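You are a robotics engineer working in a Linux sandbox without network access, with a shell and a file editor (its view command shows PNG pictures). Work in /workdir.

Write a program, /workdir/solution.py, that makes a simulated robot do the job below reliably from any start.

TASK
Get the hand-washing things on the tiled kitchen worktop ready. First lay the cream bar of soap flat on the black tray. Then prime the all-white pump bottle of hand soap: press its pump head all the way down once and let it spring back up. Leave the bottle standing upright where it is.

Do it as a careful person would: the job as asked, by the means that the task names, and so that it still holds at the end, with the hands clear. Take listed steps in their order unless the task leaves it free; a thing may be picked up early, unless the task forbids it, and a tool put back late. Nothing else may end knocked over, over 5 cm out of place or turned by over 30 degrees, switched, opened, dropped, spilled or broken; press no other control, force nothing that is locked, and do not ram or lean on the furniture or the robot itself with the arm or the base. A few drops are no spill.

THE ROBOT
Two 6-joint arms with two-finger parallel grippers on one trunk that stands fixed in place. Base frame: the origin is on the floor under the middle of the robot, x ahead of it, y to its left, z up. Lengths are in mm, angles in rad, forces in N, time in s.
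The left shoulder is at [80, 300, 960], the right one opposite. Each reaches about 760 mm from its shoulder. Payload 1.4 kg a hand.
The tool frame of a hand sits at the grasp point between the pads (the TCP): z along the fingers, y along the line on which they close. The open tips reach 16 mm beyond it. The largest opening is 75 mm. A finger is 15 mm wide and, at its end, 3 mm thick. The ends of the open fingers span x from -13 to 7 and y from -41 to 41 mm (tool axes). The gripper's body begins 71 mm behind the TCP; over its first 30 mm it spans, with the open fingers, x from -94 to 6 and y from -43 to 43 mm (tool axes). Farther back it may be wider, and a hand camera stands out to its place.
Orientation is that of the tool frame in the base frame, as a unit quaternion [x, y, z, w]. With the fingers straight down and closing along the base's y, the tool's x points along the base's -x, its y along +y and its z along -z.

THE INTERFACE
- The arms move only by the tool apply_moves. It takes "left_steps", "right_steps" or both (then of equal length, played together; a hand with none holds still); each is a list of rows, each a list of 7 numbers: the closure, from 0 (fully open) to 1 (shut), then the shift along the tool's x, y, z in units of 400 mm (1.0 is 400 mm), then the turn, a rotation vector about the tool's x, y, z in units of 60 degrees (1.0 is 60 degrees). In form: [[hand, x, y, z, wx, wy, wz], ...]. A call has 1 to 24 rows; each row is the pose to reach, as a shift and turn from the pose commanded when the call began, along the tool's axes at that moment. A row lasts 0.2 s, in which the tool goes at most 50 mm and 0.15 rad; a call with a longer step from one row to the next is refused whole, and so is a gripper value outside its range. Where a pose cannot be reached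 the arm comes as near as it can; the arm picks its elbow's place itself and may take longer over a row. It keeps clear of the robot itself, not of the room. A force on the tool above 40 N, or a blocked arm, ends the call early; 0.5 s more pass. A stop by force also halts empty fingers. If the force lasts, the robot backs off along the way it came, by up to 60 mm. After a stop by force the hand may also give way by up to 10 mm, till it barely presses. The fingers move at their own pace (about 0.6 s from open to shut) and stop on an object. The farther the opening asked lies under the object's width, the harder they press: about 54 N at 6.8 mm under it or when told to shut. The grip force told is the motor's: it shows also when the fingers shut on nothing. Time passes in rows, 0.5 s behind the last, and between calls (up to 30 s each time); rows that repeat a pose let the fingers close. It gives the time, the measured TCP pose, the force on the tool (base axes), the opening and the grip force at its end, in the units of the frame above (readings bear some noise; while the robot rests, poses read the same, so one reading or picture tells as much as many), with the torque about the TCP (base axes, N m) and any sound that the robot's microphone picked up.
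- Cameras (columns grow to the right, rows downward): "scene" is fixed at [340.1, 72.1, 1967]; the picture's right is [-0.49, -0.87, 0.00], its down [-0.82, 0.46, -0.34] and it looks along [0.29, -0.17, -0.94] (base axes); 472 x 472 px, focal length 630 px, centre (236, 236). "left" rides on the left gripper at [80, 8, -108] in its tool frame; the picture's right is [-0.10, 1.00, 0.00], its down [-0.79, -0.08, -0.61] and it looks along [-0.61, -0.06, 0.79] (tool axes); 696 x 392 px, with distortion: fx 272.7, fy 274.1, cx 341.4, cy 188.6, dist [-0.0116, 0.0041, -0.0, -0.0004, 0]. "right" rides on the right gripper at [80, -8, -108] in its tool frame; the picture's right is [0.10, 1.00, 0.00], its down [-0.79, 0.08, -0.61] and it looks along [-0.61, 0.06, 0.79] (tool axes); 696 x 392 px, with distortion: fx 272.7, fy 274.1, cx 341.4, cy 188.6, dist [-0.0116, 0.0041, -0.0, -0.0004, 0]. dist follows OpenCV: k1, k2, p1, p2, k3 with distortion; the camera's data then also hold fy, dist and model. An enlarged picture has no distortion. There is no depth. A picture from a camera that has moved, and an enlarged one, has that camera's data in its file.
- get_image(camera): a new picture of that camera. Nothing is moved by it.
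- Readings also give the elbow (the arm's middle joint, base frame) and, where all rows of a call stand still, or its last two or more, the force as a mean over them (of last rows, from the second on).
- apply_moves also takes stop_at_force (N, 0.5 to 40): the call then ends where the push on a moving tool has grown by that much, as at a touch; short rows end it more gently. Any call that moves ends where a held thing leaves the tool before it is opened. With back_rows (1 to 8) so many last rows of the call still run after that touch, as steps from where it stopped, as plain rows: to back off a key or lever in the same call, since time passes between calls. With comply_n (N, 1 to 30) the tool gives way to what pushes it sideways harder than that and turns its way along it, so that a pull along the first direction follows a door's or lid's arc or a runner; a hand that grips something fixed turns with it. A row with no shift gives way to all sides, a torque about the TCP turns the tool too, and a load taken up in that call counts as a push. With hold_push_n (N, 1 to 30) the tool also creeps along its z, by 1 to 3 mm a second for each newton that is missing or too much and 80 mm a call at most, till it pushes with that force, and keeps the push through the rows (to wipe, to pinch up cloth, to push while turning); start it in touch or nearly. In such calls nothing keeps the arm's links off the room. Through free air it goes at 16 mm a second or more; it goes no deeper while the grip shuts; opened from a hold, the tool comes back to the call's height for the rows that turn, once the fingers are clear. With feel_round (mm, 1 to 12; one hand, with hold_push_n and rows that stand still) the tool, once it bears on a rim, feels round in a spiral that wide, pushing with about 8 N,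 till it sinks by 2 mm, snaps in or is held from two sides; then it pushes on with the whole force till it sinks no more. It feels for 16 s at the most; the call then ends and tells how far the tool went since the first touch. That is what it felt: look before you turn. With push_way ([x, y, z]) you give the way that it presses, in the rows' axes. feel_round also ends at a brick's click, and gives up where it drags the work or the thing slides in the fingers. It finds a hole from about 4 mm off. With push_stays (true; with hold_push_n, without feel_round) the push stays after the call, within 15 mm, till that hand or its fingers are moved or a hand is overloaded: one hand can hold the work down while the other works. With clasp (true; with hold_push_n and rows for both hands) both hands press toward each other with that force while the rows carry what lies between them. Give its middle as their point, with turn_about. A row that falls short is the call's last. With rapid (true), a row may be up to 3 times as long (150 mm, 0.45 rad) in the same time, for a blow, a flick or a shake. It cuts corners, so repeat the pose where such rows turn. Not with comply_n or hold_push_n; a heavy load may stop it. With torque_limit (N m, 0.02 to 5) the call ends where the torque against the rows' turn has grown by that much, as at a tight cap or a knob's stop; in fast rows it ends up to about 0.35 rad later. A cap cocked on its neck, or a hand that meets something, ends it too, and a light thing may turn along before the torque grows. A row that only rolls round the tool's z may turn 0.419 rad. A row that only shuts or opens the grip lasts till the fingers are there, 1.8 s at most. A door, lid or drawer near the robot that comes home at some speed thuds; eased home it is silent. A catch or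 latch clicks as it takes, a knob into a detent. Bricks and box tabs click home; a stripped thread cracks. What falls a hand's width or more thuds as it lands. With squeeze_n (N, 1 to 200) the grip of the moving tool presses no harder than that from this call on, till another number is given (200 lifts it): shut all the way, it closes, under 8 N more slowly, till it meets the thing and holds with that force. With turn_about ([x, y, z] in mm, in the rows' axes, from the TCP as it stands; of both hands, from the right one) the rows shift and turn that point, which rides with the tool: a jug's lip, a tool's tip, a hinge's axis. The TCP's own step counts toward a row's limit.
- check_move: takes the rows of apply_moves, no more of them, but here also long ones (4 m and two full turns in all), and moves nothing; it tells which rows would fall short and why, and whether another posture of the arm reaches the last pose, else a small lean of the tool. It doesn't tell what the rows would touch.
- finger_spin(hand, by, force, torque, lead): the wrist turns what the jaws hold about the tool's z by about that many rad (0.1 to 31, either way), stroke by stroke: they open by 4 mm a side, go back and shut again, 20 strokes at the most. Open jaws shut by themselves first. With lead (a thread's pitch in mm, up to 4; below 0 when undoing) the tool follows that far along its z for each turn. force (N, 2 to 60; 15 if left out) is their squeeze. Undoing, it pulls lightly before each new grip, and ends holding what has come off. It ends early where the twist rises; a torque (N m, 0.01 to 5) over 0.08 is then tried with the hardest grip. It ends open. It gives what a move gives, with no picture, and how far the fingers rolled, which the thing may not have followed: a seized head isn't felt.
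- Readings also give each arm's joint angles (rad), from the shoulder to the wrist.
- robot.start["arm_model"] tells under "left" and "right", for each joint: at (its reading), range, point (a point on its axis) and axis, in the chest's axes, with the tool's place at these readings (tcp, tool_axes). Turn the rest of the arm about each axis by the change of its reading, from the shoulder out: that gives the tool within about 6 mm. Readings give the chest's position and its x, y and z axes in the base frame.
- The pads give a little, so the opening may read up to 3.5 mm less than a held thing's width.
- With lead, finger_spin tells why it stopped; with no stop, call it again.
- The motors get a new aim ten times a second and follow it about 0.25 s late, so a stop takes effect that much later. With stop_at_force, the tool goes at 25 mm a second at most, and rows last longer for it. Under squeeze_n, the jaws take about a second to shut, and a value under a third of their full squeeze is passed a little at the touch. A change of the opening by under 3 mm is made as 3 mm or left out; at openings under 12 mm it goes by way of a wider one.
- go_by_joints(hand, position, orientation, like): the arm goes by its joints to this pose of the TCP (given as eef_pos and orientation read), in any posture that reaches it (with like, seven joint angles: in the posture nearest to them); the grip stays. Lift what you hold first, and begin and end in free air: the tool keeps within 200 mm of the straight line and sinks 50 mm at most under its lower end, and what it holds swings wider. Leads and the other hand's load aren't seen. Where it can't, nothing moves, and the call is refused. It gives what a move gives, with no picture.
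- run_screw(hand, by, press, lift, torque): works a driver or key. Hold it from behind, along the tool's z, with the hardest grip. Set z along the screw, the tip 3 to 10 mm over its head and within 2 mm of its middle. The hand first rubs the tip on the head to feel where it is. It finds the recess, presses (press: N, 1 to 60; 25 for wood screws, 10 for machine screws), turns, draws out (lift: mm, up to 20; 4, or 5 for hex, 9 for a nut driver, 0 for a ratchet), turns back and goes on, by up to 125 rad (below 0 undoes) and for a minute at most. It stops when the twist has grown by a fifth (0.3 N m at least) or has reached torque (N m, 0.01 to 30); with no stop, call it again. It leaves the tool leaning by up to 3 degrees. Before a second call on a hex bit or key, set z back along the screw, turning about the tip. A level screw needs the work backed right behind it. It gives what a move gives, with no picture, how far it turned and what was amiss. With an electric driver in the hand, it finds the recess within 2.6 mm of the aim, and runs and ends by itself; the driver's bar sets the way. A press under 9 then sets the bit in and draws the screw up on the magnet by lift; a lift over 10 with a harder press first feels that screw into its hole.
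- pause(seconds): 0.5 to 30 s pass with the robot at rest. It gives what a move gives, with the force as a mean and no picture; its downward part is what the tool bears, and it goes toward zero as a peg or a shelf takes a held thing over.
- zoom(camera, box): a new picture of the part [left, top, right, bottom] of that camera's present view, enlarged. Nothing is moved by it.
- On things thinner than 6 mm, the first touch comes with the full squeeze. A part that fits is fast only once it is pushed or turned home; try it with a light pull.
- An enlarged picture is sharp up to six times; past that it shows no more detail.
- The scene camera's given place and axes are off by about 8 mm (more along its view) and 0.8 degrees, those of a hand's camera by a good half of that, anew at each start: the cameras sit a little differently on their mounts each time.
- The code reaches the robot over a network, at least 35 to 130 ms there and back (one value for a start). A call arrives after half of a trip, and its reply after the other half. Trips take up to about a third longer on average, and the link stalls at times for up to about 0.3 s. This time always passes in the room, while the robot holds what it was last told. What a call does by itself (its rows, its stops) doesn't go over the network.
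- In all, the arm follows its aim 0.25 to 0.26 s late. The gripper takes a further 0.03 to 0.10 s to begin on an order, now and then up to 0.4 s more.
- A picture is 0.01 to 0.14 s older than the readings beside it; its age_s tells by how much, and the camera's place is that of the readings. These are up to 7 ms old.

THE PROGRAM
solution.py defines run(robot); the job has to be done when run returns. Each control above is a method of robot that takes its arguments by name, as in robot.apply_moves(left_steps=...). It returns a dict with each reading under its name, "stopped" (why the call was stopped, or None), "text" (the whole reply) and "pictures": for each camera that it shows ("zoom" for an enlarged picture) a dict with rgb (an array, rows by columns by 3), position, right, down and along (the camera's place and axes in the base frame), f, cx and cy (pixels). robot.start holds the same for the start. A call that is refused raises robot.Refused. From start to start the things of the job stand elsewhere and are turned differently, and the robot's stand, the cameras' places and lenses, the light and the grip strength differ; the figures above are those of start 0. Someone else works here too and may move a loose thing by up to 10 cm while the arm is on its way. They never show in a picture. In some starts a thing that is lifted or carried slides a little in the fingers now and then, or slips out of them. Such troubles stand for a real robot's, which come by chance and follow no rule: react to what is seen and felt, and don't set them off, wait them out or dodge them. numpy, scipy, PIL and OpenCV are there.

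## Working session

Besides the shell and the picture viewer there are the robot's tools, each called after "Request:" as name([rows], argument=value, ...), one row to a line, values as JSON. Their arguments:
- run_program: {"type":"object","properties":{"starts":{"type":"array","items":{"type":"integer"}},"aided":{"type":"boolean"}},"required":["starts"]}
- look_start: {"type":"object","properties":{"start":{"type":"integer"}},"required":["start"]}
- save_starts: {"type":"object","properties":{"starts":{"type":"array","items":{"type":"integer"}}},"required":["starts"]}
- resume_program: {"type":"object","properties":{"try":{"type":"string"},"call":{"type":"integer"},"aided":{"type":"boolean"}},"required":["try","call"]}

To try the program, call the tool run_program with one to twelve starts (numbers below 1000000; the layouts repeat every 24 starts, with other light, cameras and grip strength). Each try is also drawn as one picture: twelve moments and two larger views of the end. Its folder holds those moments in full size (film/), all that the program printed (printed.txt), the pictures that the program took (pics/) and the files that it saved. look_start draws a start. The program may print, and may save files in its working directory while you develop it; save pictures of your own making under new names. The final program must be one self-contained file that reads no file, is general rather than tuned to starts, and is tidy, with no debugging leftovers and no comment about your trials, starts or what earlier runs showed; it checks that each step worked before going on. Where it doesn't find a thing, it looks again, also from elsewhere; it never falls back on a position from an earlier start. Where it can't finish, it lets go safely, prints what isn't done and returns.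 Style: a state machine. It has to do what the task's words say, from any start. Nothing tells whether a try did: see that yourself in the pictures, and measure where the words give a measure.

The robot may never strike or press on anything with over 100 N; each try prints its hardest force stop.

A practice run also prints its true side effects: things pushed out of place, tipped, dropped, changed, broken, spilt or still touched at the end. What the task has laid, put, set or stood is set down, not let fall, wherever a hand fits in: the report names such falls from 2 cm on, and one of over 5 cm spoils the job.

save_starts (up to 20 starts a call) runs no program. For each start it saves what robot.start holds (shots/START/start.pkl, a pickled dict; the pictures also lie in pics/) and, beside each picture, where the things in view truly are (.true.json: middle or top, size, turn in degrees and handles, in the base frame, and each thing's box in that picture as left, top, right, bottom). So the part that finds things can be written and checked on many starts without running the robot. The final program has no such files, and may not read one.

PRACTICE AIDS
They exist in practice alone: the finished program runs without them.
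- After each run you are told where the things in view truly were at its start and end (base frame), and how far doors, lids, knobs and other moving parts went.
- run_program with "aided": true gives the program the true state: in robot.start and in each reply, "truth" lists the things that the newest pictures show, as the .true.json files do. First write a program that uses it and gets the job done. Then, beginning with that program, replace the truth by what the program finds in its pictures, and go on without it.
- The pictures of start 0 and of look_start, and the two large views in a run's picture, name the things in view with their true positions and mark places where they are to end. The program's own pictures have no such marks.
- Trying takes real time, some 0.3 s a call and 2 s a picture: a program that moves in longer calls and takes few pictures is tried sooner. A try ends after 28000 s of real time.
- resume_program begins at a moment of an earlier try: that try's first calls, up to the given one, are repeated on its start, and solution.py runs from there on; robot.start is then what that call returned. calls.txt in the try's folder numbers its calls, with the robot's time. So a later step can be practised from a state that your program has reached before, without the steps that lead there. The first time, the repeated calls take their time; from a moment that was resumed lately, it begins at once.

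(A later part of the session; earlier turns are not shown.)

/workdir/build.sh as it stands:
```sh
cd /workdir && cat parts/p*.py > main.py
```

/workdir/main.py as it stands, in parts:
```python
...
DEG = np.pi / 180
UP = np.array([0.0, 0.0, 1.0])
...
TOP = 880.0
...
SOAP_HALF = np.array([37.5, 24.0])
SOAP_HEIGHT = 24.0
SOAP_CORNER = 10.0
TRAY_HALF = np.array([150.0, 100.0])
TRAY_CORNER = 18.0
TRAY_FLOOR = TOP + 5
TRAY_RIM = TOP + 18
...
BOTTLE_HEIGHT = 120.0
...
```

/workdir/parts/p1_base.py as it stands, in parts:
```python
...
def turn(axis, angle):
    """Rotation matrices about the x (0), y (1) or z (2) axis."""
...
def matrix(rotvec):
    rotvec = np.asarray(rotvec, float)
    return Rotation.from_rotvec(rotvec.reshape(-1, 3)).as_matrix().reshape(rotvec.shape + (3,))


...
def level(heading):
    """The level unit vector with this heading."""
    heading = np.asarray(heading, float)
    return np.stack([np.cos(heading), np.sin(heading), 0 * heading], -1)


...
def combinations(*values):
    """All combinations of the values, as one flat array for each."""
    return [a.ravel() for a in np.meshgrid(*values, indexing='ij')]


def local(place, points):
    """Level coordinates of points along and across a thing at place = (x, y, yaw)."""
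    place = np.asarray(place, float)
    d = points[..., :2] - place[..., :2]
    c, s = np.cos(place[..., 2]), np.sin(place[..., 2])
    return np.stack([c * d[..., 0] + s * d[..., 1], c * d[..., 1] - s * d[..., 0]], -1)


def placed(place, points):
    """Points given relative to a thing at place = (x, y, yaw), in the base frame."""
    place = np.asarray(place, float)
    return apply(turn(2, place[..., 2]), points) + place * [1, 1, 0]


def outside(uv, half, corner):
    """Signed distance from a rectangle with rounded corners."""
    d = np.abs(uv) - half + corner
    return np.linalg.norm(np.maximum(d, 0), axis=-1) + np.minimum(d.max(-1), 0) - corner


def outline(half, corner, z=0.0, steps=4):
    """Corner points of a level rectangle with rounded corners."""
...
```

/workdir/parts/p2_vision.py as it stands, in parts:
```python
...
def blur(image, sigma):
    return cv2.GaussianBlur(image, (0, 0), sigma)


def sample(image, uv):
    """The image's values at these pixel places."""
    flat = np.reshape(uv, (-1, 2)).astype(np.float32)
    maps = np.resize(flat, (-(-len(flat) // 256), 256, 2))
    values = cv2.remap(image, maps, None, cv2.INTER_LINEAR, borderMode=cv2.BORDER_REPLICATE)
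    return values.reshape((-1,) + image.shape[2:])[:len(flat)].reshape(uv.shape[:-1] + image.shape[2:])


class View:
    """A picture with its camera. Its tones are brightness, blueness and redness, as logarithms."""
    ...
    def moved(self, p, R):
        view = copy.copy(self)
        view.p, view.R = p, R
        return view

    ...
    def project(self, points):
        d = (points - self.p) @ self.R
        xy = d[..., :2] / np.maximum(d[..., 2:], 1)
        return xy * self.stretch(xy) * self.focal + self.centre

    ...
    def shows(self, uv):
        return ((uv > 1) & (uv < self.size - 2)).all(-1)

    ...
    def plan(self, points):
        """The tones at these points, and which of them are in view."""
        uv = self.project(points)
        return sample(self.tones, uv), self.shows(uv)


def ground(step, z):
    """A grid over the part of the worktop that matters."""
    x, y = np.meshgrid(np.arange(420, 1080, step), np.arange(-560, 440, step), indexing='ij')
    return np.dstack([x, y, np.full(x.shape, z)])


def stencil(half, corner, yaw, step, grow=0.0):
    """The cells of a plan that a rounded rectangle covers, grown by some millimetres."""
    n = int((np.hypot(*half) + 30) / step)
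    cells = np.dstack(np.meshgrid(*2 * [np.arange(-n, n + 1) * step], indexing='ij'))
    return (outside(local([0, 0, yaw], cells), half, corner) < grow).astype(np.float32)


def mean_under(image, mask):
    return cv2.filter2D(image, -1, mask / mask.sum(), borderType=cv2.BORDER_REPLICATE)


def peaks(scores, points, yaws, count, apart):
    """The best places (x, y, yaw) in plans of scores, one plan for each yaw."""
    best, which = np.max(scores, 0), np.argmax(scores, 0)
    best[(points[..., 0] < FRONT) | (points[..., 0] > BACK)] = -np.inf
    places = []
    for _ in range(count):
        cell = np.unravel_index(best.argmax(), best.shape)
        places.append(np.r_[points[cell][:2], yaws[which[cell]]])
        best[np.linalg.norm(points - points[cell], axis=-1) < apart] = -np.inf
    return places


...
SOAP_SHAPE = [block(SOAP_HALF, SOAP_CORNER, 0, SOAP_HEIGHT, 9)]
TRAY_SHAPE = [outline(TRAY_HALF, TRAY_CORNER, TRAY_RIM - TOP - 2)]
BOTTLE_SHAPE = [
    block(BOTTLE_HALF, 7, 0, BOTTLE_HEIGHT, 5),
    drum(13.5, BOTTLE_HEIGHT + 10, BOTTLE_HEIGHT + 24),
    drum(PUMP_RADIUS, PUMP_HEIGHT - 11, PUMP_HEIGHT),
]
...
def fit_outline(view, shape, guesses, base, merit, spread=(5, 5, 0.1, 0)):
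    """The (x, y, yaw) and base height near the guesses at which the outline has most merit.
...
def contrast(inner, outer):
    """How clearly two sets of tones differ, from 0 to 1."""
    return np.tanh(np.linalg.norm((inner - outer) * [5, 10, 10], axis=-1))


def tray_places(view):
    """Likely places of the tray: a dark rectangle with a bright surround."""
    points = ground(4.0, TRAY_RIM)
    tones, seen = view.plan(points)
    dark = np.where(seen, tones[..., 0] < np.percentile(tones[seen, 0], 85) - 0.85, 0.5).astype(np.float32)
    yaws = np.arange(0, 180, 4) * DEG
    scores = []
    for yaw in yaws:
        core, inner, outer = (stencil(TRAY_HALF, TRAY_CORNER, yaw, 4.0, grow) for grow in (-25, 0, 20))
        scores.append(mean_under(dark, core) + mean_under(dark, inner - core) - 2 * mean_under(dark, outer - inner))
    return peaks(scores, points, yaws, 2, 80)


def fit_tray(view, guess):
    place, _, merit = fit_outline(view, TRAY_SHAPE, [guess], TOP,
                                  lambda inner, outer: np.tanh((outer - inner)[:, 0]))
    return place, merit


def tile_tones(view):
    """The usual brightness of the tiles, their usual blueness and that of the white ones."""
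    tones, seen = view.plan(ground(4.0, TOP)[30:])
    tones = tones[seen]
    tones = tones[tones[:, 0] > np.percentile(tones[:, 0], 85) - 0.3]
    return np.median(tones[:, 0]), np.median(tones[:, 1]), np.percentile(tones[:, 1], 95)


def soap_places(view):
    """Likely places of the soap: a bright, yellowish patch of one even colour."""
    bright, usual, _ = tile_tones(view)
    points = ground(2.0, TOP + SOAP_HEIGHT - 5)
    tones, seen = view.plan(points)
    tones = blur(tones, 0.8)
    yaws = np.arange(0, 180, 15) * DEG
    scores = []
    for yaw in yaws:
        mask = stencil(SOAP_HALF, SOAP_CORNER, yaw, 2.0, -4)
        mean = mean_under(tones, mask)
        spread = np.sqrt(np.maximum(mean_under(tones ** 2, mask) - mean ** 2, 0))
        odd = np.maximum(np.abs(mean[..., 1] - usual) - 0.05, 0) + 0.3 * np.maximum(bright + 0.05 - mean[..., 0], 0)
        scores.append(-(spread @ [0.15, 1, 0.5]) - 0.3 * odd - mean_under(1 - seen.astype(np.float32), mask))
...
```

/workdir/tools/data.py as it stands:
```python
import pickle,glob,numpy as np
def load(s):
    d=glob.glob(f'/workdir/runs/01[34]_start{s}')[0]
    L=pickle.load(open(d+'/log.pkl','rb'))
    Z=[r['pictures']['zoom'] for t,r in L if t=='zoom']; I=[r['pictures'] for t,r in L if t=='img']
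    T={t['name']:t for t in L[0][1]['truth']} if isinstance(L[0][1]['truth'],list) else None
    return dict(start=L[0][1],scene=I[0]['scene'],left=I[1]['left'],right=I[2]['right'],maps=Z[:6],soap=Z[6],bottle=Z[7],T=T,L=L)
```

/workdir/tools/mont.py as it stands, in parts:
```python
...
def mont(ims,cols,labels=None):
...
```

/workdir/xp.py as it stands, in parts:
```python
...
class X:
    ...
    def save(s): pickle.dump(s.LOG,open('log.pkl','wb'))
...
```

View /workdir/view/a.png

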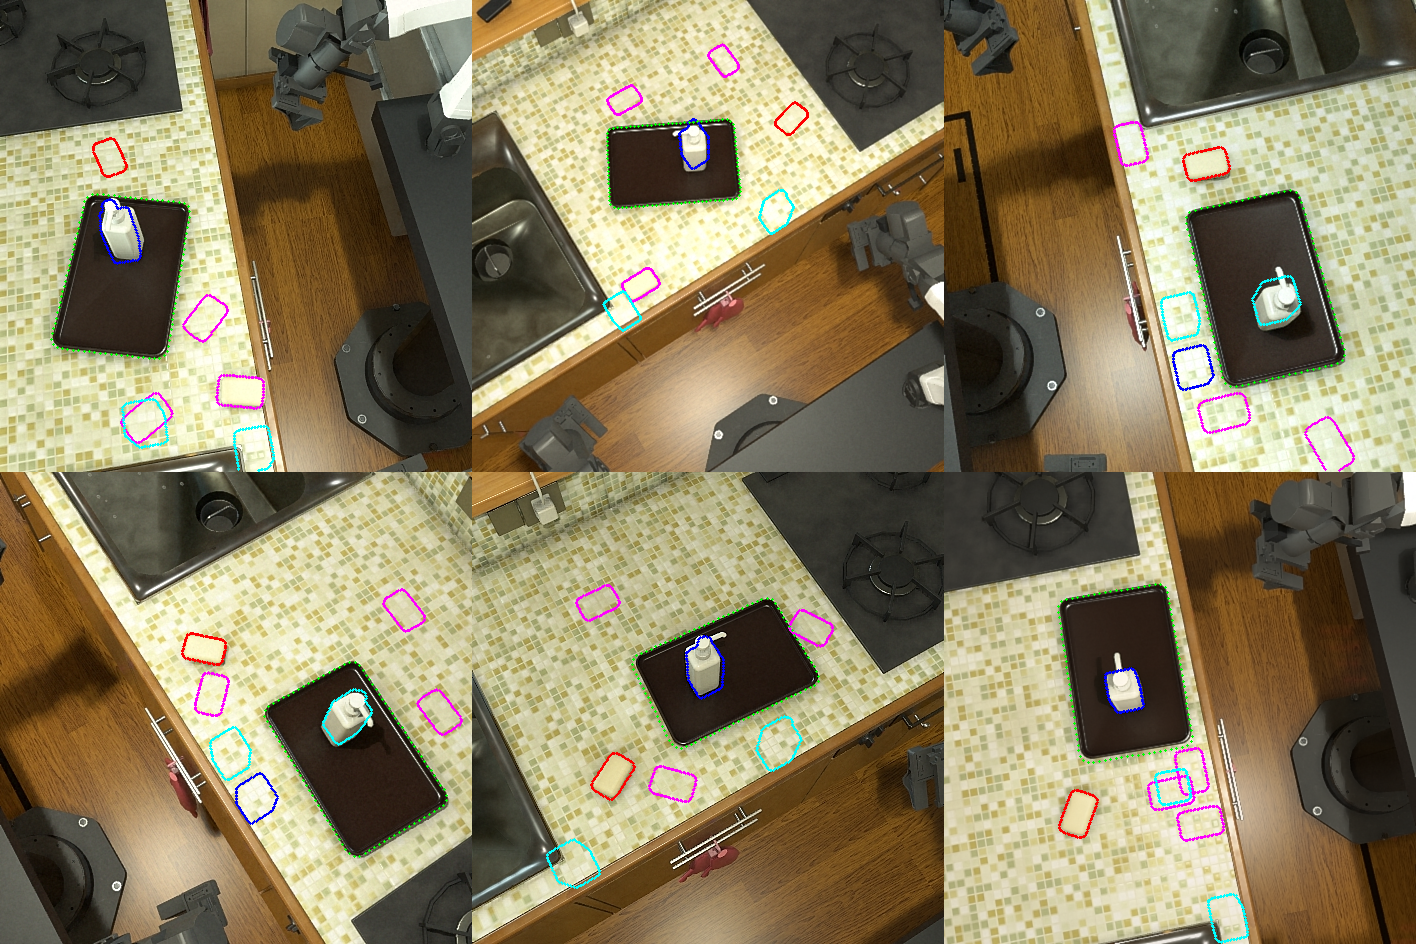

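```bash
cd /workdir && python3 - <<'E'
s=open('parts/p2_vision.py').read()
i=s.index("def tray_places"); 
s=s[:i]+'''def tray_places(view):
    """Likely places of the tray: a dark rectangle with a bright surround."""
    points = ground(4.0, TRAY_RIM)
    tones, seen = view.plan(points)
    dark = np.where(seen, tones[..., 0] < np.percentile(tones[seen, 0], 85) - 0.85, 0.5).astype(np.float32)
    yaws = np.arange(0, 180, 4) * DEG
    scores = []
    for yaw in yaws:
        core, inner, outer = (stencil(TRAY_HALF, TRAY_CORNER, yaw, 4.0, grow) for grow in (-25, 0, 20))
        scores.append(mean_under(dark, core) + mean_under(dark, inner - core) - 2 * mean_under(dark, outer - inner))
    return peaks(scores, points, yaws, 2, 80)


def fit_tray(view, guess, rise=0):
    """The tray's place near the guess, the height it seems to stand at, and a merit."""
    return fit_outline(view, TRAY_SHAPE, [guess], TOP, lambda inner, outer: np.tanh((outer - inner)[:, 0]),
                       (5, 5, 0.04, rise))


def tile_tones(view):
    """The usual brightness of the tiles, their usual blueness and that of the white ones."""
    tones = view.tones[::4, ::4].reshape(-1, 3)
    tones = tones[tones[:, 0] > np.percentile(tones[:, 0], 92) - 0.3]
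    return np.median(tones[:, 0]), np.median(tones[:, 1]), np.percentile(tones[:, 1], 95)


def soap_places(view):
    """Likely places of the soap: a bright patch of one even colour, as yellow as most tiles."""
    bright, usual, _ = tile_tones(view)
    points = ground(2.0, TOP + SOAP_HEIGHT - 5)
    rows, columns = np.nonzero(view.shows(view.project(points)))
    points = points[rows.min():rows.max() + 1, columns.min():columns.max() + 1]
    tones, seen = view.moved(view.p, view.R, soften=1.2).plan(points)
    yaws = np.arange(0, 180, 15) * DEG
    scores = []
    for yaw in yaws:
        mask = stencil(SOAP_HALF, SOAP_CORNER, yaw, 2.0, -4)
        mean = mean_under(tones, mask)
        spread = np.sqrt(np.maximum(mean_under(tones ** 2, mask) - mean ** 2, 0))
        odd = np.maximum(np.abs(mean[..., 1] - usual + 0.02) - 0.08, 0) + np.maximum(bright - 0.1 - mean[..., 0], 0) / 3
        scores.append(-(spread @ [0.1, 1, 0.5]) - 0.3 * odd - 0.2 * mean_under(1 - seen.astype(np.float32), mask))
    return peaks(scores, points, yaws, 2, 50)


def fit_soap(view, guess, base, shift=5.0):
    """The soap's place near the guess, and a merit: one even colour within a clear outline."""
    def merit(inner, outer):
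        usual = np.median(inner, 0)
        uneven = np.abs(inner[:, 1] - usual[1]) / 0.1 + 3 * np.maximum(usual[0] - inner[:, 0] - 0.3, 0)
        return contrast(inner, outer) - np.tanh(uneven ** 2)

    steps = [-1, 0, 1]
    guesses = guess + np.transpose(combinations(steps, steps, steps)) * [shift, shift, 0.15]
    place, _, merit = fit_outline(view, SOAP_SHAPE, guesses, base, merit)
    top = np.transpose(combinations(np.arange(-28, 29, 4), np.arange(-15, 16, 3), [base + SOAP_HEIGHT - 2]))
    blue = view.plan(placed(place, top))[0][:, 1]
    return place, merit - 10 * np.percentile(np.abs(blue - np.median(blue)), 80)


def bottle_places(view, tray):
    """Likely places of the bottle: a white upright block, looked for on the tray first."""
    bright, _, white = tile_tones(view)
    tones = blur(view.tones, 0.8)
    whiteness = np.exp(-(np.minimum(tones[..., 1] - white + 0.03, 0) / 0.09) ** 2) * (tones[..., 0] > bright - 0.8)
    points = ground(5.0, TRAY_FLOOR)
    ring = level(np.arange(10) * np.pi / 5)
    heights = np.linspace(0, BOTTLE_HEIGHT, 6)[:, None, None] * UP

    def white_at(offsets):
        uv = view.project(points[:, :, None] + offsets.reshape(-1, 3))
        return (sample(whiteness.astype(np.float32), uv) * view.shows(uv)).mean(-1)

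    on_tray = outside(local(tray, points), TRAY_HALF, TRAY_CORNER) < -25
    score = white_at(heights + 20 * ring) - 0.6 * white_at(heights + 48 * ring) + 0.3 * on_tray
    return peaks([score], points, [0.0], 5, 60)


def fit_bottle(view, guess, base):
    """The bottle's place near the guess, and a merit: whiter or brighter than what lies behind."""
    def merit(inner, outer):
        return np.tanh(np.maximum((inner - outer) @ [1, 4, 0], 0))

    steps = [-6, 0, 6]
    guesses = np.transpose(combinations(steps, steps, np.arange(0, 90, 15) * DEG)) + guess * [1, 1, 0]
    place, _, merit = fit_outline(view, BOTTLE_SHAPE, guesses, base, merit)
    return place, merit
'''
s=s.replace("view.moved(view.p, view.R, soften=1.2).plan(points)","view.plan(points)\n    tones = blur(tones, 0.8)")
s=s.replace('''"""The best places (x, y, yaw) in plans of scores, one plan for each yaw."""''','''"""The best (score, place) pairs in plans of scores, one plan for each yaw."""''')
s=s.replace("places.append(np.r_[points[cell][:2], yaws[which[cell]]])","places.append((best[cell], np.r_[points[cell][:2], yaws[which[cell]]]))")
open('parts/p2_vision.py','w').write(s)
E
sh build.sh; cat > /tmp/t.py <<'E'
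import sys,time; sys.path[:0]=['/workdir','/workdir/tools']
from vtest import *
np.set_printoptions(precision=1,suppress=True,linewidth=200)
Z=[]
for s in range(24):
    d=load(s); v=View(d['scene']); T=d['T']; tr,z,mt=fit_tray(v,tray_places(v)[0][1],15); Z.append(z-TOP)
    sh=v.R[:,2]*(z-TOP)/-v.R[2,2]; V=lambda p:(lambda w:w.moved(w.p+sh,w.R))(View(p))
    v=V(d['scene']); tr,z2,mt=fit_tray(v,tray_places(v)[0][1]); e=tr[:2]-T['lacquer tray']['centre'][:2]
    t0=time.time(); C=sorted([c for m in d['maps'] for c in soap_places(V(m))],key=lambda c:-c[0]); t1=time.time()
    ts=np.array(T['bar of soap']['centre'][:2]); so,ms=fit_soap(V(d['soap']),C[0][1],TOP)
    bad=[c for c in C if np.linalg.norm(c[1][:2]-ts)>60][0]
    vb=max((V(m) for m in d['maps']),key=lambda w:-np.abs(w.project(np.r_[bad[1][:2],900])-236).max())
    hb=np.array(T['hand soap pump']['handles'][0][:2]); B=bottle_places(v,tr); bo,mb=fit_bottle(V(d['bottle']),B[0][1],TRAY_FLOOR)
    print(s,'dz %.0f %.2f'%(z-TOP,mt),e,'soap',so[:2]-ts-e,'%.3f %.3f m %.2f false %.2f'%(C[0][0],bad[0],ms,fit_soap(vb,bad[1],TOP)[1]),'bottle',bo[:2]-hb-e,'%.2f %.2f m %.2f'%(B[0][0],B[1][0],mb),'%.1fs'%(t1-t0))
print(np.mean(Z),np.std(Z))
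E
python3 /tmp/t.py
```

```text
0 dz -21 0.80 [-5.1 18. ] soap [-1.6 -1.3] -0.015 -0.036 m 0.53 false -0.12 bottle [ 3.1 -1.5] 1.12 0.68 m 0.90 1.1s
1 dz -14 0.74 [-12.2  19.6] soap [ 1.1 -1.5] -0.017 -0.024 m 0.66 false -0.13 bottle [ 2.  -3.4] 0.98 0.69 m 0.86 0.9s
2 dz 2 0.70 [ -3.1 -16.2] soap [0.7 2. ] -0.018 -0.045 m 0.52 false -0.34 bottle [0.2 1. ] 1.21 0.72 m 0.65 1.1s
3 dz -22 0.75 [-5.2 -4.4] soap [0.3 2.4] -0.018 -0.040 m 0.65 false -0.23 bottle [ 1.8 -1.7] 1.24 0.75 m 0.76 1.1s
4 dz -22 0.66 [-18.4  12.5] soap [0.7 0.1] -0.015 -0.024 m 0.61 false -0.08 bottle [ 4.4 -2.4] 1.12 0.88 m 0.85 1.3s
5 dz 5 0.68 [-3.3 -2.7] soap [ 167.3 -449.3] -0.031 -0.031 m -0.00 false 0.05 bottle [ 3.5 -0.4] 1.08 0.72 m 0.92 0.9s
6 dz 15 0.66 [17.2 -1.6] soap [-1.2 -1.1] -0.012 -0.024 m 0.61 false -0.08 bottle [ 0.2 -4.4] 1.05 0.65 m 0.89 1.1s
7 dz -7 0.64 [6.1 4.8] soap [0.2 3.8] -0.010 -0.024 m 0.52 false 0.01 bottle [1.9 0.6] 1.13 0.86 m 0.80 1.0s
8 dz -8 0.74 [-11.4  -8.4] soap [-3.8  3. ] -0.013 -0.049 m 0.57 false -0.07 bottle [3.2 2.4] 1.07 0.59 m 0.67 1.2s
9 dz -32 0.72 [4.7 8.4] soap [1.  2.4] -0.019 -0.041 m 0.73 false -0.33 bottle [ 0.3 -1.4] 1.24 0.69 m 0.90 1.0s
10 dz 6 0.74 [-4.4  3.7] soap [-3.8 -1. ] -0.018 -0.038 m 0.45 false -0.45 bottle [ 2.3 -3.3] 1.06 0.66 m 0.90 1.1s
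11 dz -26 0.65 [12.9  8.6] soap [1.1 4.1] -0.014 -0.026 m 0.59 false -0.03 bottle [ 0.8 -2.2] 1.16 0.66 m 0.83 1.2s
12 dz -10 0.71 [-2.2 -9.6] soap [2. 1.] -0.021 -0.024 m 0.72 false 0.06 bottle [ 1.6 -0.9] 1.18 0.77 m 0.90 0.9s
13 dz 8 0.74 [-5.4  8.5] soap [  70.4 -444.5] -0.027 -0.027 m -0.00 false -0.14 bottle [ 1.3 -1.9] 1.20 0.69 m 0.89 0.9s
14 dz -9 0.74 [-11.   -0.2] soap [-0.3  1.7] -0.015 -0.023 m 0.61 false -0.07 bottle [ 4.2 -0. ] 1.19 0.81 m 0.92 1.1s
15 dz -12 0.74 [-13.2  -9.2] soap [1.4 3.2] -0.017 -0.045 m 0.58 false -0.03 bottle [2.5 1. ] 1.18 0.74 m 0.88 1.1s
16 dz -3 0.69 [-22.3   5.6] soap [-0.2  3.5] -0.021 -0.047 m 0.45 false -0.13 bottle [3.6 1.3] 0.98 0.78 m 0.86 1.1s
17 dz -2 0.75 [11.6  2. ] soap [3.4 2.3] -0.018 -0.045 m 0.57 false 0.34 bottle [ 2.5 -3.5] 1.08 0.64 m 0.86 1.1s
18 dz -1 0.70 [ 1.2 -1.5] soap [0.  1.2] -0.016 -0.043 m 0.60 false -0.30 bottle [1.4 0.1] 1.21 0.71 m 0.91 1.1s
19 dz -4 0.73 [-15.9   4.9] soap [-2.5  0.8] -0.023 -0.025 m 0.61 false -0.19 bottle [ 2.8 -2.5] 1.12 0.68 m 0.90 1.1s
20 dz -1 0.74 [-9.5  9.4] soap [0.8 1.1] -0.016 -0.025 m 0.61 false -0.08 bottle [3.3 0.1] 1.15 0.70 m 0.93 1.0s
21 dz -4 0.69 [11.9 -7.1] soap [-2.4  1.4] -0.022 -0.029 m 0.25 false -0.18 bottle [0.2 0.6] 1.24 0.67 m 0.77 0.9s
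22 dz -14 0.73 [-12.7 -14.2] soap [-2.6  0.5] -0.017 -0.040 m 0.63 false -0.17 bottle [4.6 0.8] 1.16 0.73 m 0.81 0.8s
23 dz -11 0.74 [-16.9 -16.1] soap [-3.6 -1.7] -0.017 -0.028 m 0.47 false -0.23 bottle [4.3 1.2] 1.13 0.69 m 0.86 0.9s
-7.683779560124449 11.234820777352278
```

```bash
cd /workdir && sed -i 's/TRAY_SHAPE = \[outline(TRAY_HALF, /TRAY_SHAPE = [outline(TRAY_HALF - 0.8, /' parts/p2_vision.py && cat > parts/p3_tiles.py <<'E'


class Tiles:
    """The worktop's tile pattern as seen from above; it tells where a hand's camera truly is."""
    STEP = 1.5
    PATCH = 15

    def __init__(self, views):
        self.points = ground(self.STEP, TOP)
        self.pattern = np.zeros(self.points.shape[:2], np.float32)
        self.seen = np.zeros(self.pattern.shape, bool)
        tiled = np.zeros(self.pattern.shape, np.uint8)
        for view in views:
            tones, seen = view.plan(self.points)
            bright, usual, _ = tile_tones(view)
            self.pattern[seen] = self.detail(tones[..., 1], seen)[seen]
            tiled[seen] = ((tones[..., 0] > bright - 0.5) & (tones[..., 2] < 0.25))[seen]
            self.seen |= seen
        tiled = cv2.morphologyEx(tiled, cv2.MORPH_CLOSE, np.ones((9, 9), np.uint8))
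        self.tiled = cv2.morphologyEx(tiled, cv2.MORPH_OPEN, np.ones((15, 15), np.uint8))
        self.room_map = cv2.distanceTransform(self.tiled, cv2.DIST_L2, 5) * self.STEP

    def detail(self, blue, seen):
        weight = seen.astype(np.float32)
        fine, coarse = (blur(blue * weight, size / self.STEP) / np.maximum(blur(weight, size / self.STEP), 1e-3)
                        for size in (1.5, 10))
        return (fine - coarse) * weight

    def room(self, points):
        """How far these points lie inside the tiled top, away from sink, hob, tray and edge."""
        return sample(self.room_map, ((points[..., :2] - self.points[0, 0, :2]) / self.STEP)[..., ::-1])

    def in_sight(self, view, points):
        """Which points of the worktop a hand's camera sees from near and steeply enough."""
        d = points - view.p
        near = np.hypot(d[..., 0], d[..., 1]) < min(330, 5.5 * (view.p[2] - TOP))
        return near & (d @ view.R[:, 2] > 20) & view.shows(view.project(points))

    def matches(self, view, search):
        """Where patches of the picture fall on the worktop, and where they are in the pattern."""
        half, n = self.PATCH, int(search / self.STEP)
        seen = self.in_sight(view, self.points)
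        detail = self.detail(view.plan(self.points)[0][..., 1], seen)
        whole = cv2.blur(seen.astype(np.float32), (2 * half + 1,) * 2, borderType=cv2.BORDER_CONSTANT) > 0.9
        pattern = np.pad(self.pattern, n)
        pairs = []
        for i, j in np.argwhere(whole[::11, ::11]) * 11:
            patch = detail[i - half:i + half + 1, j - half:j + half + 1]
            if patch.shape != (2 * half + 1,) * 2 or patch.std() < 0.008:
                continue
            area = pattern[i - half:i + half + 1 + 2 * n, j - half:j + half + 1 + 2 * n]
            likeness = cv2.matchTemplate(area, patch, cv2.TM_CCOEFF_NORMED)
            a, b = np.unravel_index(likeness.argmax(), likeness.shape)
            if likeness[a, b] > 0.55 and 0 < a < 2 * n and 0 < b < 2 * n:
                before, peak, after = np.transpose([likeness[a - 1:a + 2, b], likeness[a, b - 1:b + 2]])
                shift = np.array([a, b]) - n + 0.5 * (before - after) / np.minimum(before - 2 * peak + after, -1e-6)
                pairs.append((self.points[i, j], self.points[i, j] + np.r_[shift * self.STEP, 0]))
        return np.reshape(pairs, (-1, 2, 3)).transpose(1, 0, 2)

    @staticmethod
    def resect(view, expected, seen_at, truly_at, tolerance):
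        """The view moved so that most patches fall on their places, and how many of them do."""
        rays = (seen_at - view.p) @ view.R
        rng = np.random.default_rng(0)

        def misses(p, R):
            d = rays @ R.T
            return (p + d * (TOP - p[2]) / np.minimum(d[:, 2:], -1e-3) - truly_at)[:, :2]

        agree, pose = np.zeros(len(rays), bool), None
        for _ in range(250 if len(rays) >= 6 else 0):
            k = rng.choice(len(rays), 3, replace=False)
            _, turns, shifts = cv2.solveP3P(truly_at[k] - view.p, rays[k, :2] / rays[k, 2:], np.eye(3), None,
                                            cv2.SOLVEPNP_AP3P)
            for r, t in zip(turns, shifts):
                R = cv2.Rodrigues(r)[0].T
                p = view.p - R @ t.ravel()
                if np.linalg.norm(p - expected.p) < 70 and np.trace(R.T @ expected.R) > 1 + 2 * np.cos(13 * DEG):
                    near = np.linalg.norm(misses(p, R), axis=1) < tolerance
                    if near.sum() > agree.sum():
                        agree, pose = near, (p, R)
        if agree.sum() < 6:
            return view, 0

        def nudged(v):
            return pose[0] + v[:3], matrix(v[3:] / 150) @ pose[1]

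        best = least_squares(lambda v: misses(*nudged(v))[agree].ravel(), np.zeros(6), loss='soft_l1',
                             f_scale=tolerance / 4)
        return view.moved(*nudged(best.x)), agree.sum()

    def locate(self, expected):
        """The view from where it was truly taken, or None if too few tiles are known again."""
        for pitch, rise in (0, 0), (4, 0), (-4, 0), (0, -15), (0, 15), (4, -15), (-4, 15), (8, 0), (-8, 0):
            view = expected.moved(expected.p + rise * UP, expected.R @ turn(0, pitch * DEG))
            for search, tolerance in (50, 5), (14, 3), (6, 1.5):
                seen_at, truly_at = self.matches(view, search)
                view, count = self.resect(view, expected, seen_at, truly_at, tolerance)
                if not count:
                    break
            if count >= max(20, 0.5 * len(seen_at)):
                return view
        return None


def find_fingertips(view, expected):
    """The pixels of the two open fingertips near where they are expected, or None."""
    tips = []
    for u, v in np.rint(expected).astype(int):
        window = blur(view.tones[v - 40:v + 60, u - 45:u + 45], 0.7)
        brightness = window[..., 0]
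        finger, behind = np.percentile(brightness[-25:], 10), np.median(brightness[:25])
        dark = (np.exp(brightness) < (np.exp(finger) + np.exp(behind)) / 2 - 8).astype(np.uint8)
        _, labels, stats, _ = cv2.connectedComponentsWithStats(dark)
        reaching = np.setdiff1d(labels[-1], 0)
        if behind - finger < 0.5 or not len(reaching):
            return None
        rows, columns = np.nonzero(labels == max(reaching, key=lambda k: stats[k, cv2.CC_STAT_AREA]))
        widths = np.bincount(rows - rows.min())
        if rows.min() == 0 or len(widths) < 25 or not (3 <= widths[4] <= 14 and 10 <= widths[20] <= 26):
            return None
        tips.append([u - 45 + columns[rows < rows.min() + 4].mean(), v - 40 + rows.min()])
    return np.array(tips)
E
sh build.sh; cat > /tmp/t.py <<'E'
import sys,time; sys.path[:0]=['/workdir','/workdir/tools']
from vtest import *
np.set_printoptions(precision=1,suppress=True,linewidth=200)
out={'left':[],'right':[]}; A=[]
T=np.array([[4,-39,16],[4,39,16.]])
for s in range(24):
    d=load(s)
    for h in out:
        row=[]
        for r,pic in ((d['start'],d['start']['pictures'][h]),([r for t,r in d['L'] if t=='img' and h in r['pictures']][0],d[h])):
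            p=np.array(r[h+'_eef_pos']); R=Rotation.from_quat(r[h+'_orientation']).as_matrix(); v=View(pic)
            v=v.moved(R.T@(v.p-p),R.T@v.R); t=find_fingertips(v,v.project(T))
            if t is None: row.append(None); continue
            f=least_squares(lambda x:(v.moved(v.p+x,v.R).project(T)-t).ravel(),np.zeros(3)); row.append(np.r_[f.x,np.abs(f.fun).max()])
        if s<10: print(s,h,row)
        out[h]+=[x for x in row if x is not None]
    if s<6: A.append(d['left']['rgb'] if s%2 else d['right']['rgb'])
for h in out: print(h,len(out[h]),np.mean(out[h],0),np.std(out[h],0))
save('view/a.png',mont(A,2))
E
python3 /tmp/t.py
```

```text
Traceback (most recent call last):
  File "/tmp/t.py", line 11, in <module>
    p=np.array(r[h+'_eef_pos']); R=Rotation.from_quat(r[h+'_orientation']).as_matrix(); v=View(pic)
               ~^^^^^^^^^^^^^^
KeyError: 'left_eef_pos'
```

```bash
cd /workdir && python3 - <<'E'
import sys; sys.path[:0]=['/workdir/tools']
from data import *
d=load(0)
for t,r in d['L'][1:8]: print(t,[k for k in r if k!='truth'], r['text'][:300].replace('\n',' | ') if t in('img','zoom') else '')
print({k:v for k,v in d['left'].items() if k!='rgb'})
E
sed -i "s/(\[r for t,r in d\['L'\] if t=='img' and h in r\['pictures'\]\]\[0\],d\[h\])/([r for t,r in d['L'] if t=='go'][-1],d[h])/" /tmp/t.py; python3 /tmp/t.py
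```

```text
lift ['stopped', 'text', 'clock', 'left_eef_pos', 'left_orientation', 'left_force', 'left_torque', 'left_opening', 'left_finger_force', 'left_joint angles', 'left_elbow', 'right_eef_pos', 'right_orientation', 'right_force', 'right_torque', 'right_opening', 'right_finger_force', 'right_joint angles', 'right_elbow', "left joints allow a turn about the tool's z of", "right joints allow a turn about the tool's z of", 'chest position', 'chest axes', 'pictures'] 
go ['stopped', 'text', 'clock', 'left_eef_pos', 'left_orientation', 'left_force', 'left_torque', 'left_opening', 'left_finger_force', 'left_joint angles', 'left_elbow', 'right_eef_pos', 'right_orientation', 'right_force', 'right_torque', 'right_opening', 'right_finger_force', 'right_joint angles', 'right_elbow', 'chest position', 'chest axes', 'pictures'] 
go ['stopped', 'text', 'clock', 'left_eef_pos', 'left_orientation', 'left_force', 'left_torque', 'left_opening', 'left_finger_force', 'left_joint angles', 'left_elbow', 'right_eef_pos', 'right_orientation', 'right_force', 'right_torque', 'right_opening', 'right_finger_force', 'right_joint angles', 'right_elbow', 'chest position', 'chest axes', 'pictures'] 
img ['stopped', 'text', 'taken', 'pictures'] taken
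img ['stopped', 'text', 'taken', 'pictures'] taken
img ['stopped', 'text', 'taken', 'pictures'] taken
zoom ['stopped', 'text', '2.90 times; it has an f, cx and cy of its own', 'pictures'] 2.90 times; it has an f, cx and cy of its own
{'position': array([ 239.7,  340.4, 1043.6]), 'right': array([-0.0871,  0.9946,  0.0565]), 'down': array([ 0.3127, -0.0265,  0.9494]), 'along': array([ 0.9459,  0.1004, -0.3088]), 'f': 272.7, 'cx': 341.4, 'cy': 188.6, 'fy': 274.1, 'dist': array([-0.0116,  0.0041, -0.    , -0.0004,  0.    ]), 'model': 'radial', 'age_s': 0.036}
0 left [array([-2.6, -2.5, 11.6,  0.5]), None]
0 right [None, None]
1 left [None, None]
1 right [None, None]
2 left [None, None]
2 right [None, None]
3 left [None, None]
3 right [None, None]
4 left [None, None]
4 right [None, None]
5 left [None, None]
5 right [None, None]
6 left [None, None]
6 right [None, None]
7 left [None, None]
7 right [None, None]
8 left [None, None]
8 right [None, None]
9 left [None, None]
9 right [None, None]
left 2 [-1.2  1.4  5.6  0.9] [1.4 3.9 5.9 0.4]
right 2 [-0.9  2.3 -1.2  0.4] [2.5 2.7 1.2 0.4]
```

```bash
cd /workdir && ls && cat build.sh && wc -l parts/*.py && cat parts/p1_base.py
```

```text
__pycache__
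build.sh
kin.py
main.py
parts
pics
reg.py
runs
shots
solution.py
start0
tools
view
xp.py
cd /workdir && cat parts/p*.py > main.py
  191 parts/p1_base.py
  264 parts/p2_vision.py
  123 parts/p3_tiles.py
  578 total
"""Lay the bar of soap flat on the tray, then prime the pump bottle with one full stroke.

Places are kept in the frame of the overhead camera. Each arm is tied to that frame by
finding the worktop's tile pattern in its own camera. Lengths are in mm, angles in rad.
"""
import copy
import itertools
from dataclasses import dataclass

import cv2
import numpy as np
from scipy.optimize import least_squares, minimize
from scipy.spatial.transform import Rotation

DEG = np.pi / 180
UP = np.array([0.0, 0.0, 1.0])

# The worktop and the things on it.
TOP = 880.0
FRONT = 520.0
BACK = 1000.0
SOAP_HALF = np.array([37.5, 24.0])
SOAP_HEIGHT = 24.0
SOAP_CORNER = 10.0
TRAY_HALF = np.array([150.0, 100.0])
TRAY_CORNER = 18.0
TRAY_FLOOR = TOP + 5
TRAY_RIM = TOP + 18
BOTTLE_HALF = np.array([25.0, 25.0])
BOTTLE_HEIGHT = 120.0
PUMP_HEIGHT = 172.0
PUMP_RADIUS = 11.5
SPOUT = 45.0
PUMP_STROKE = 13.0

# The arm: links from the shoulder to the wrist, and places in the tool frame.
LINKS = np.array([[0.0, 0.0, 264.0], [-60.0, 0.0, 245.0], [0.0, 0.0, 74.0]])
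SHOULDER = np.array([20.0, 0.0, 0.0])
WRIST_TO_TCP = np.array([44.0, 0.0, 166.0])
STIFFNESS = np.array([80e3, 80e3, 80e3, 10e3, 10e3, 10e3])  # N mm / rad
TIP = np.array([3.0, 0.0, 16.0])
OPENING = 75.0


class Trouble(Exception):
    """A step did not work out."""


# ---------------------------------------------------------------- geometry

def turn(axis, angle):
    """Rotation matrices about the x (0), y (1) or z (2) axis."""
    angle = np.asarray(angle, float)
    i, j = (axis + 1) % 3, (axis + 2) % 3
    R = np.zeros(angle.shape + (3, 3))
    R[..., axis, axis] = 1
    R[..., i, i] = R[..., j, j] = np.cos(angle)
    R[..., j, i] = np.sin(angle)
    R[..., i, j] = -np.sin(angle)
    return R


def apply(R, v):
    return np.einsum('...ij,...j->...i', R, v)


def transposed(R):
    return np.swapaxes(R, -1, -2)


def matrix(rotvec):
    rotvec = np.asarray(rotvec, float)
    return Rotation.from_rotvec(rotvec.reshape(-1, 3)).as_matrix().reshape(rotvec.shape + (3,))


def rotvec(R):
    return Rotation.from_matrix(R.reshape(-1, 3, 3)).as_rotvec().reshape(R.shape[:-1])


def attitude(heading, tilt, roll=0.0):
    """Tool axes for fingers that lean by tilt from straight down toward heading."""
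    return turn(2, heading) @ turn(1, np.pi - np.asarray(tilt)) @ turn(2, roll)


def level(heading):
    """The level unit vector with this heading."""
    heading = np.asarray(heading, float)
    return np.stack([np.cos(heading), np.sin(heading), 0 * heading], -1)


def half_turns(angle):
    """The angle less whole half turns, between -90 and 90 degrees."""
    return (angle + np.pi / 2) % np.pi - np.pi / 2


def combinations(*values):
    """All combinations of the values, as one flat array for each."""
    return [a.ravel() for a in np.meshgrid(*values, indexing='ij')]


def local(place, points):
    """Level coordinates of points along and across a thing at place = (x, y, yaw)."""
    place = np.asarray(place, float)
    d = points[..., :2] - place[..., :2]
    c, s = np.cos(place[..., 2]), np.sin(place[..., 2])
    return np.stack([c * d[..., 0] + s * d[..., 1], c * d[..., 1] - s * d[..., 0]], -1)


def placed(place, points):
    """Points given relative to a thing at place = (x, y, yaw), in the base frame."""
    place = np.asarray(place, float)
    return apply(turn(2, place[..., 2]), points) + place * [1, 1, 0]


def outside(uv, half, corner):
    """Signed distance from a rectangle with rounded corners."""
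    d = np.abs(uv) - half + corner
    return np.linalg.norm(np.maximum(d, 0), axis=-1) + np.minimum(d.max(-1), 0) - corner


def outline(half, corner, z=0.0, steps=4):
    """Corner points of a level rectangle with rounded corners."""
    arcs = []
    for k, sign in enumerate(([1, 1], [-1, 1], [-1, -1], [1, -1])):
        arc = corner * level((k + np.linspace(0, 1, steps)) * np.pi / 2)
        arcs.append(arc + np.r_[(half - corner) * sign, z])
    return np.concatenate(arcs)


class Kinematics:
    """Closed-form model of one arm; all joint angles are zero when it points straight up."""
    JOINTS = [0, 1, 3, 4, 5, 6]
    ZERO = np.array([0, 0, 0, 0, np.pi / 2, 0])
    STRAIGHT = np.arctan2(-LINKS[1, 0], LINKS[1, 2])

    def __init__(self, start, hand):
        model = start['arm_model'][hand]
        mirror = np.sign(model['axis'][0][2])
        self.sign = np.array([mirror, 1, 1, 1, mirror, mirror])
        self.base = np.r_[model['point'][0][:2], model['point'][1][2]] + start['chest position']
        ends = [self.angles(end) for end in np.transpose(model['range'])]
        self.low, self.high = np.min(ends, 0), np.max(ends, 0)
        self.low[2] = self.STRAIGHT

    def angles(self, readings):
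        return (np.asarray(readings)[self.JOINTS] - self.ZERO) * self.sign

    def chain(self, q):
        """Tool place and axes, and a point on each joint's axis with its direction."""
        yaw = turn(2, q[..., 0])
        points = [np.broadcast_to(self.base, q.shape[:-1] + (3,)), self.base + yaw @ SHOULDER]
        for link, pitch in zip(LINKS, np.moveaxis(np.cumsum(q[..., 1:4], -1), -1, 0)):
            frame = yaw @ turn(1, pitch)
            points.append(points[-1] + frame @ link)
        R = frame @ turn(0, q[..., 4]) @ turn(2, q[..., 5])
        axes = [yaw[..., 2]] + 3 * [yaw[..., 1]] + [frame[..., 0], R[..., 2]]
        return points[-1] + R @ WRIST_TO_TCP, R, np.stack(points + points[-1:], -2), np.stack(axes, -2)

    def forward(self, q):
        return self.chain(q)[:2]

    def jacobian(self, q, point=np.zeros(3)):
        p, R, points, axes = self.chain(q)
        lever = (p + R @ point)[..., None, :] - points
        return transposed(np.concatenate([np.cross(axes, lever), axes], -1))

    def inverse(self, p, R):
        """Joint angles for a tool pose, with the elbow up; straight where it is too far."""
        wrist = p - R @ WRIST_TO_TCP - self.base
        yaw = np.arctan2(wrist[..., 1], wrist[..., 0])
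        M = turn(2, -yaw) @ R
        pitch = np.arctan2(M[..., 0, 2], M[..., 2, 2]) % (2 * np.pi)
        swing = -np.arcsin(np.clip(M[..., 1, 2], -1, 1))
        roll = np.arctan2(M[..., 1, 0], M[..., 1, 1])
        out = np.hypot(wrist[..., 0], wrist[..., 1]) - SHOULDER[0] - LINKS[2, 2] * np.sin(pitch)
        rise = wrist[..., 2] - LINKS[2, 2] * np.cos(pitch)
        upper, fore = np.linalg.norm(LINKS[:2], axis=1)
        bend = np.arccos(np.clip((out ** 2 + rise ** 2 - upper ** 2 - fore ** 2) / (2 * upper * fore), -1, 1))
        shoulder = np.arctan2(out, rise) - np.arctan2(fore * np.sin(bend), upper + fore * np.cos(bend))
        elbow = bend + self.STRAIGHT
        return np.stack([yaw, shoulder, elbow, pitch - shoulder - elbow, swing, roll], -1)

    def slack(self, q):
        """How far the joints are from their limits and the elbow from straight."""
        return np.minimum(q - self.low, self.high - q).min(-1)

    def bearing(self, p):
        return np.arctan2(p[..., 1] - self.base[1], p[..., 0] - self.base[0])

    def distance(self, p):
        return np.linalg.norm(p[..., :2] - self.base[:2], axis=-1)
```

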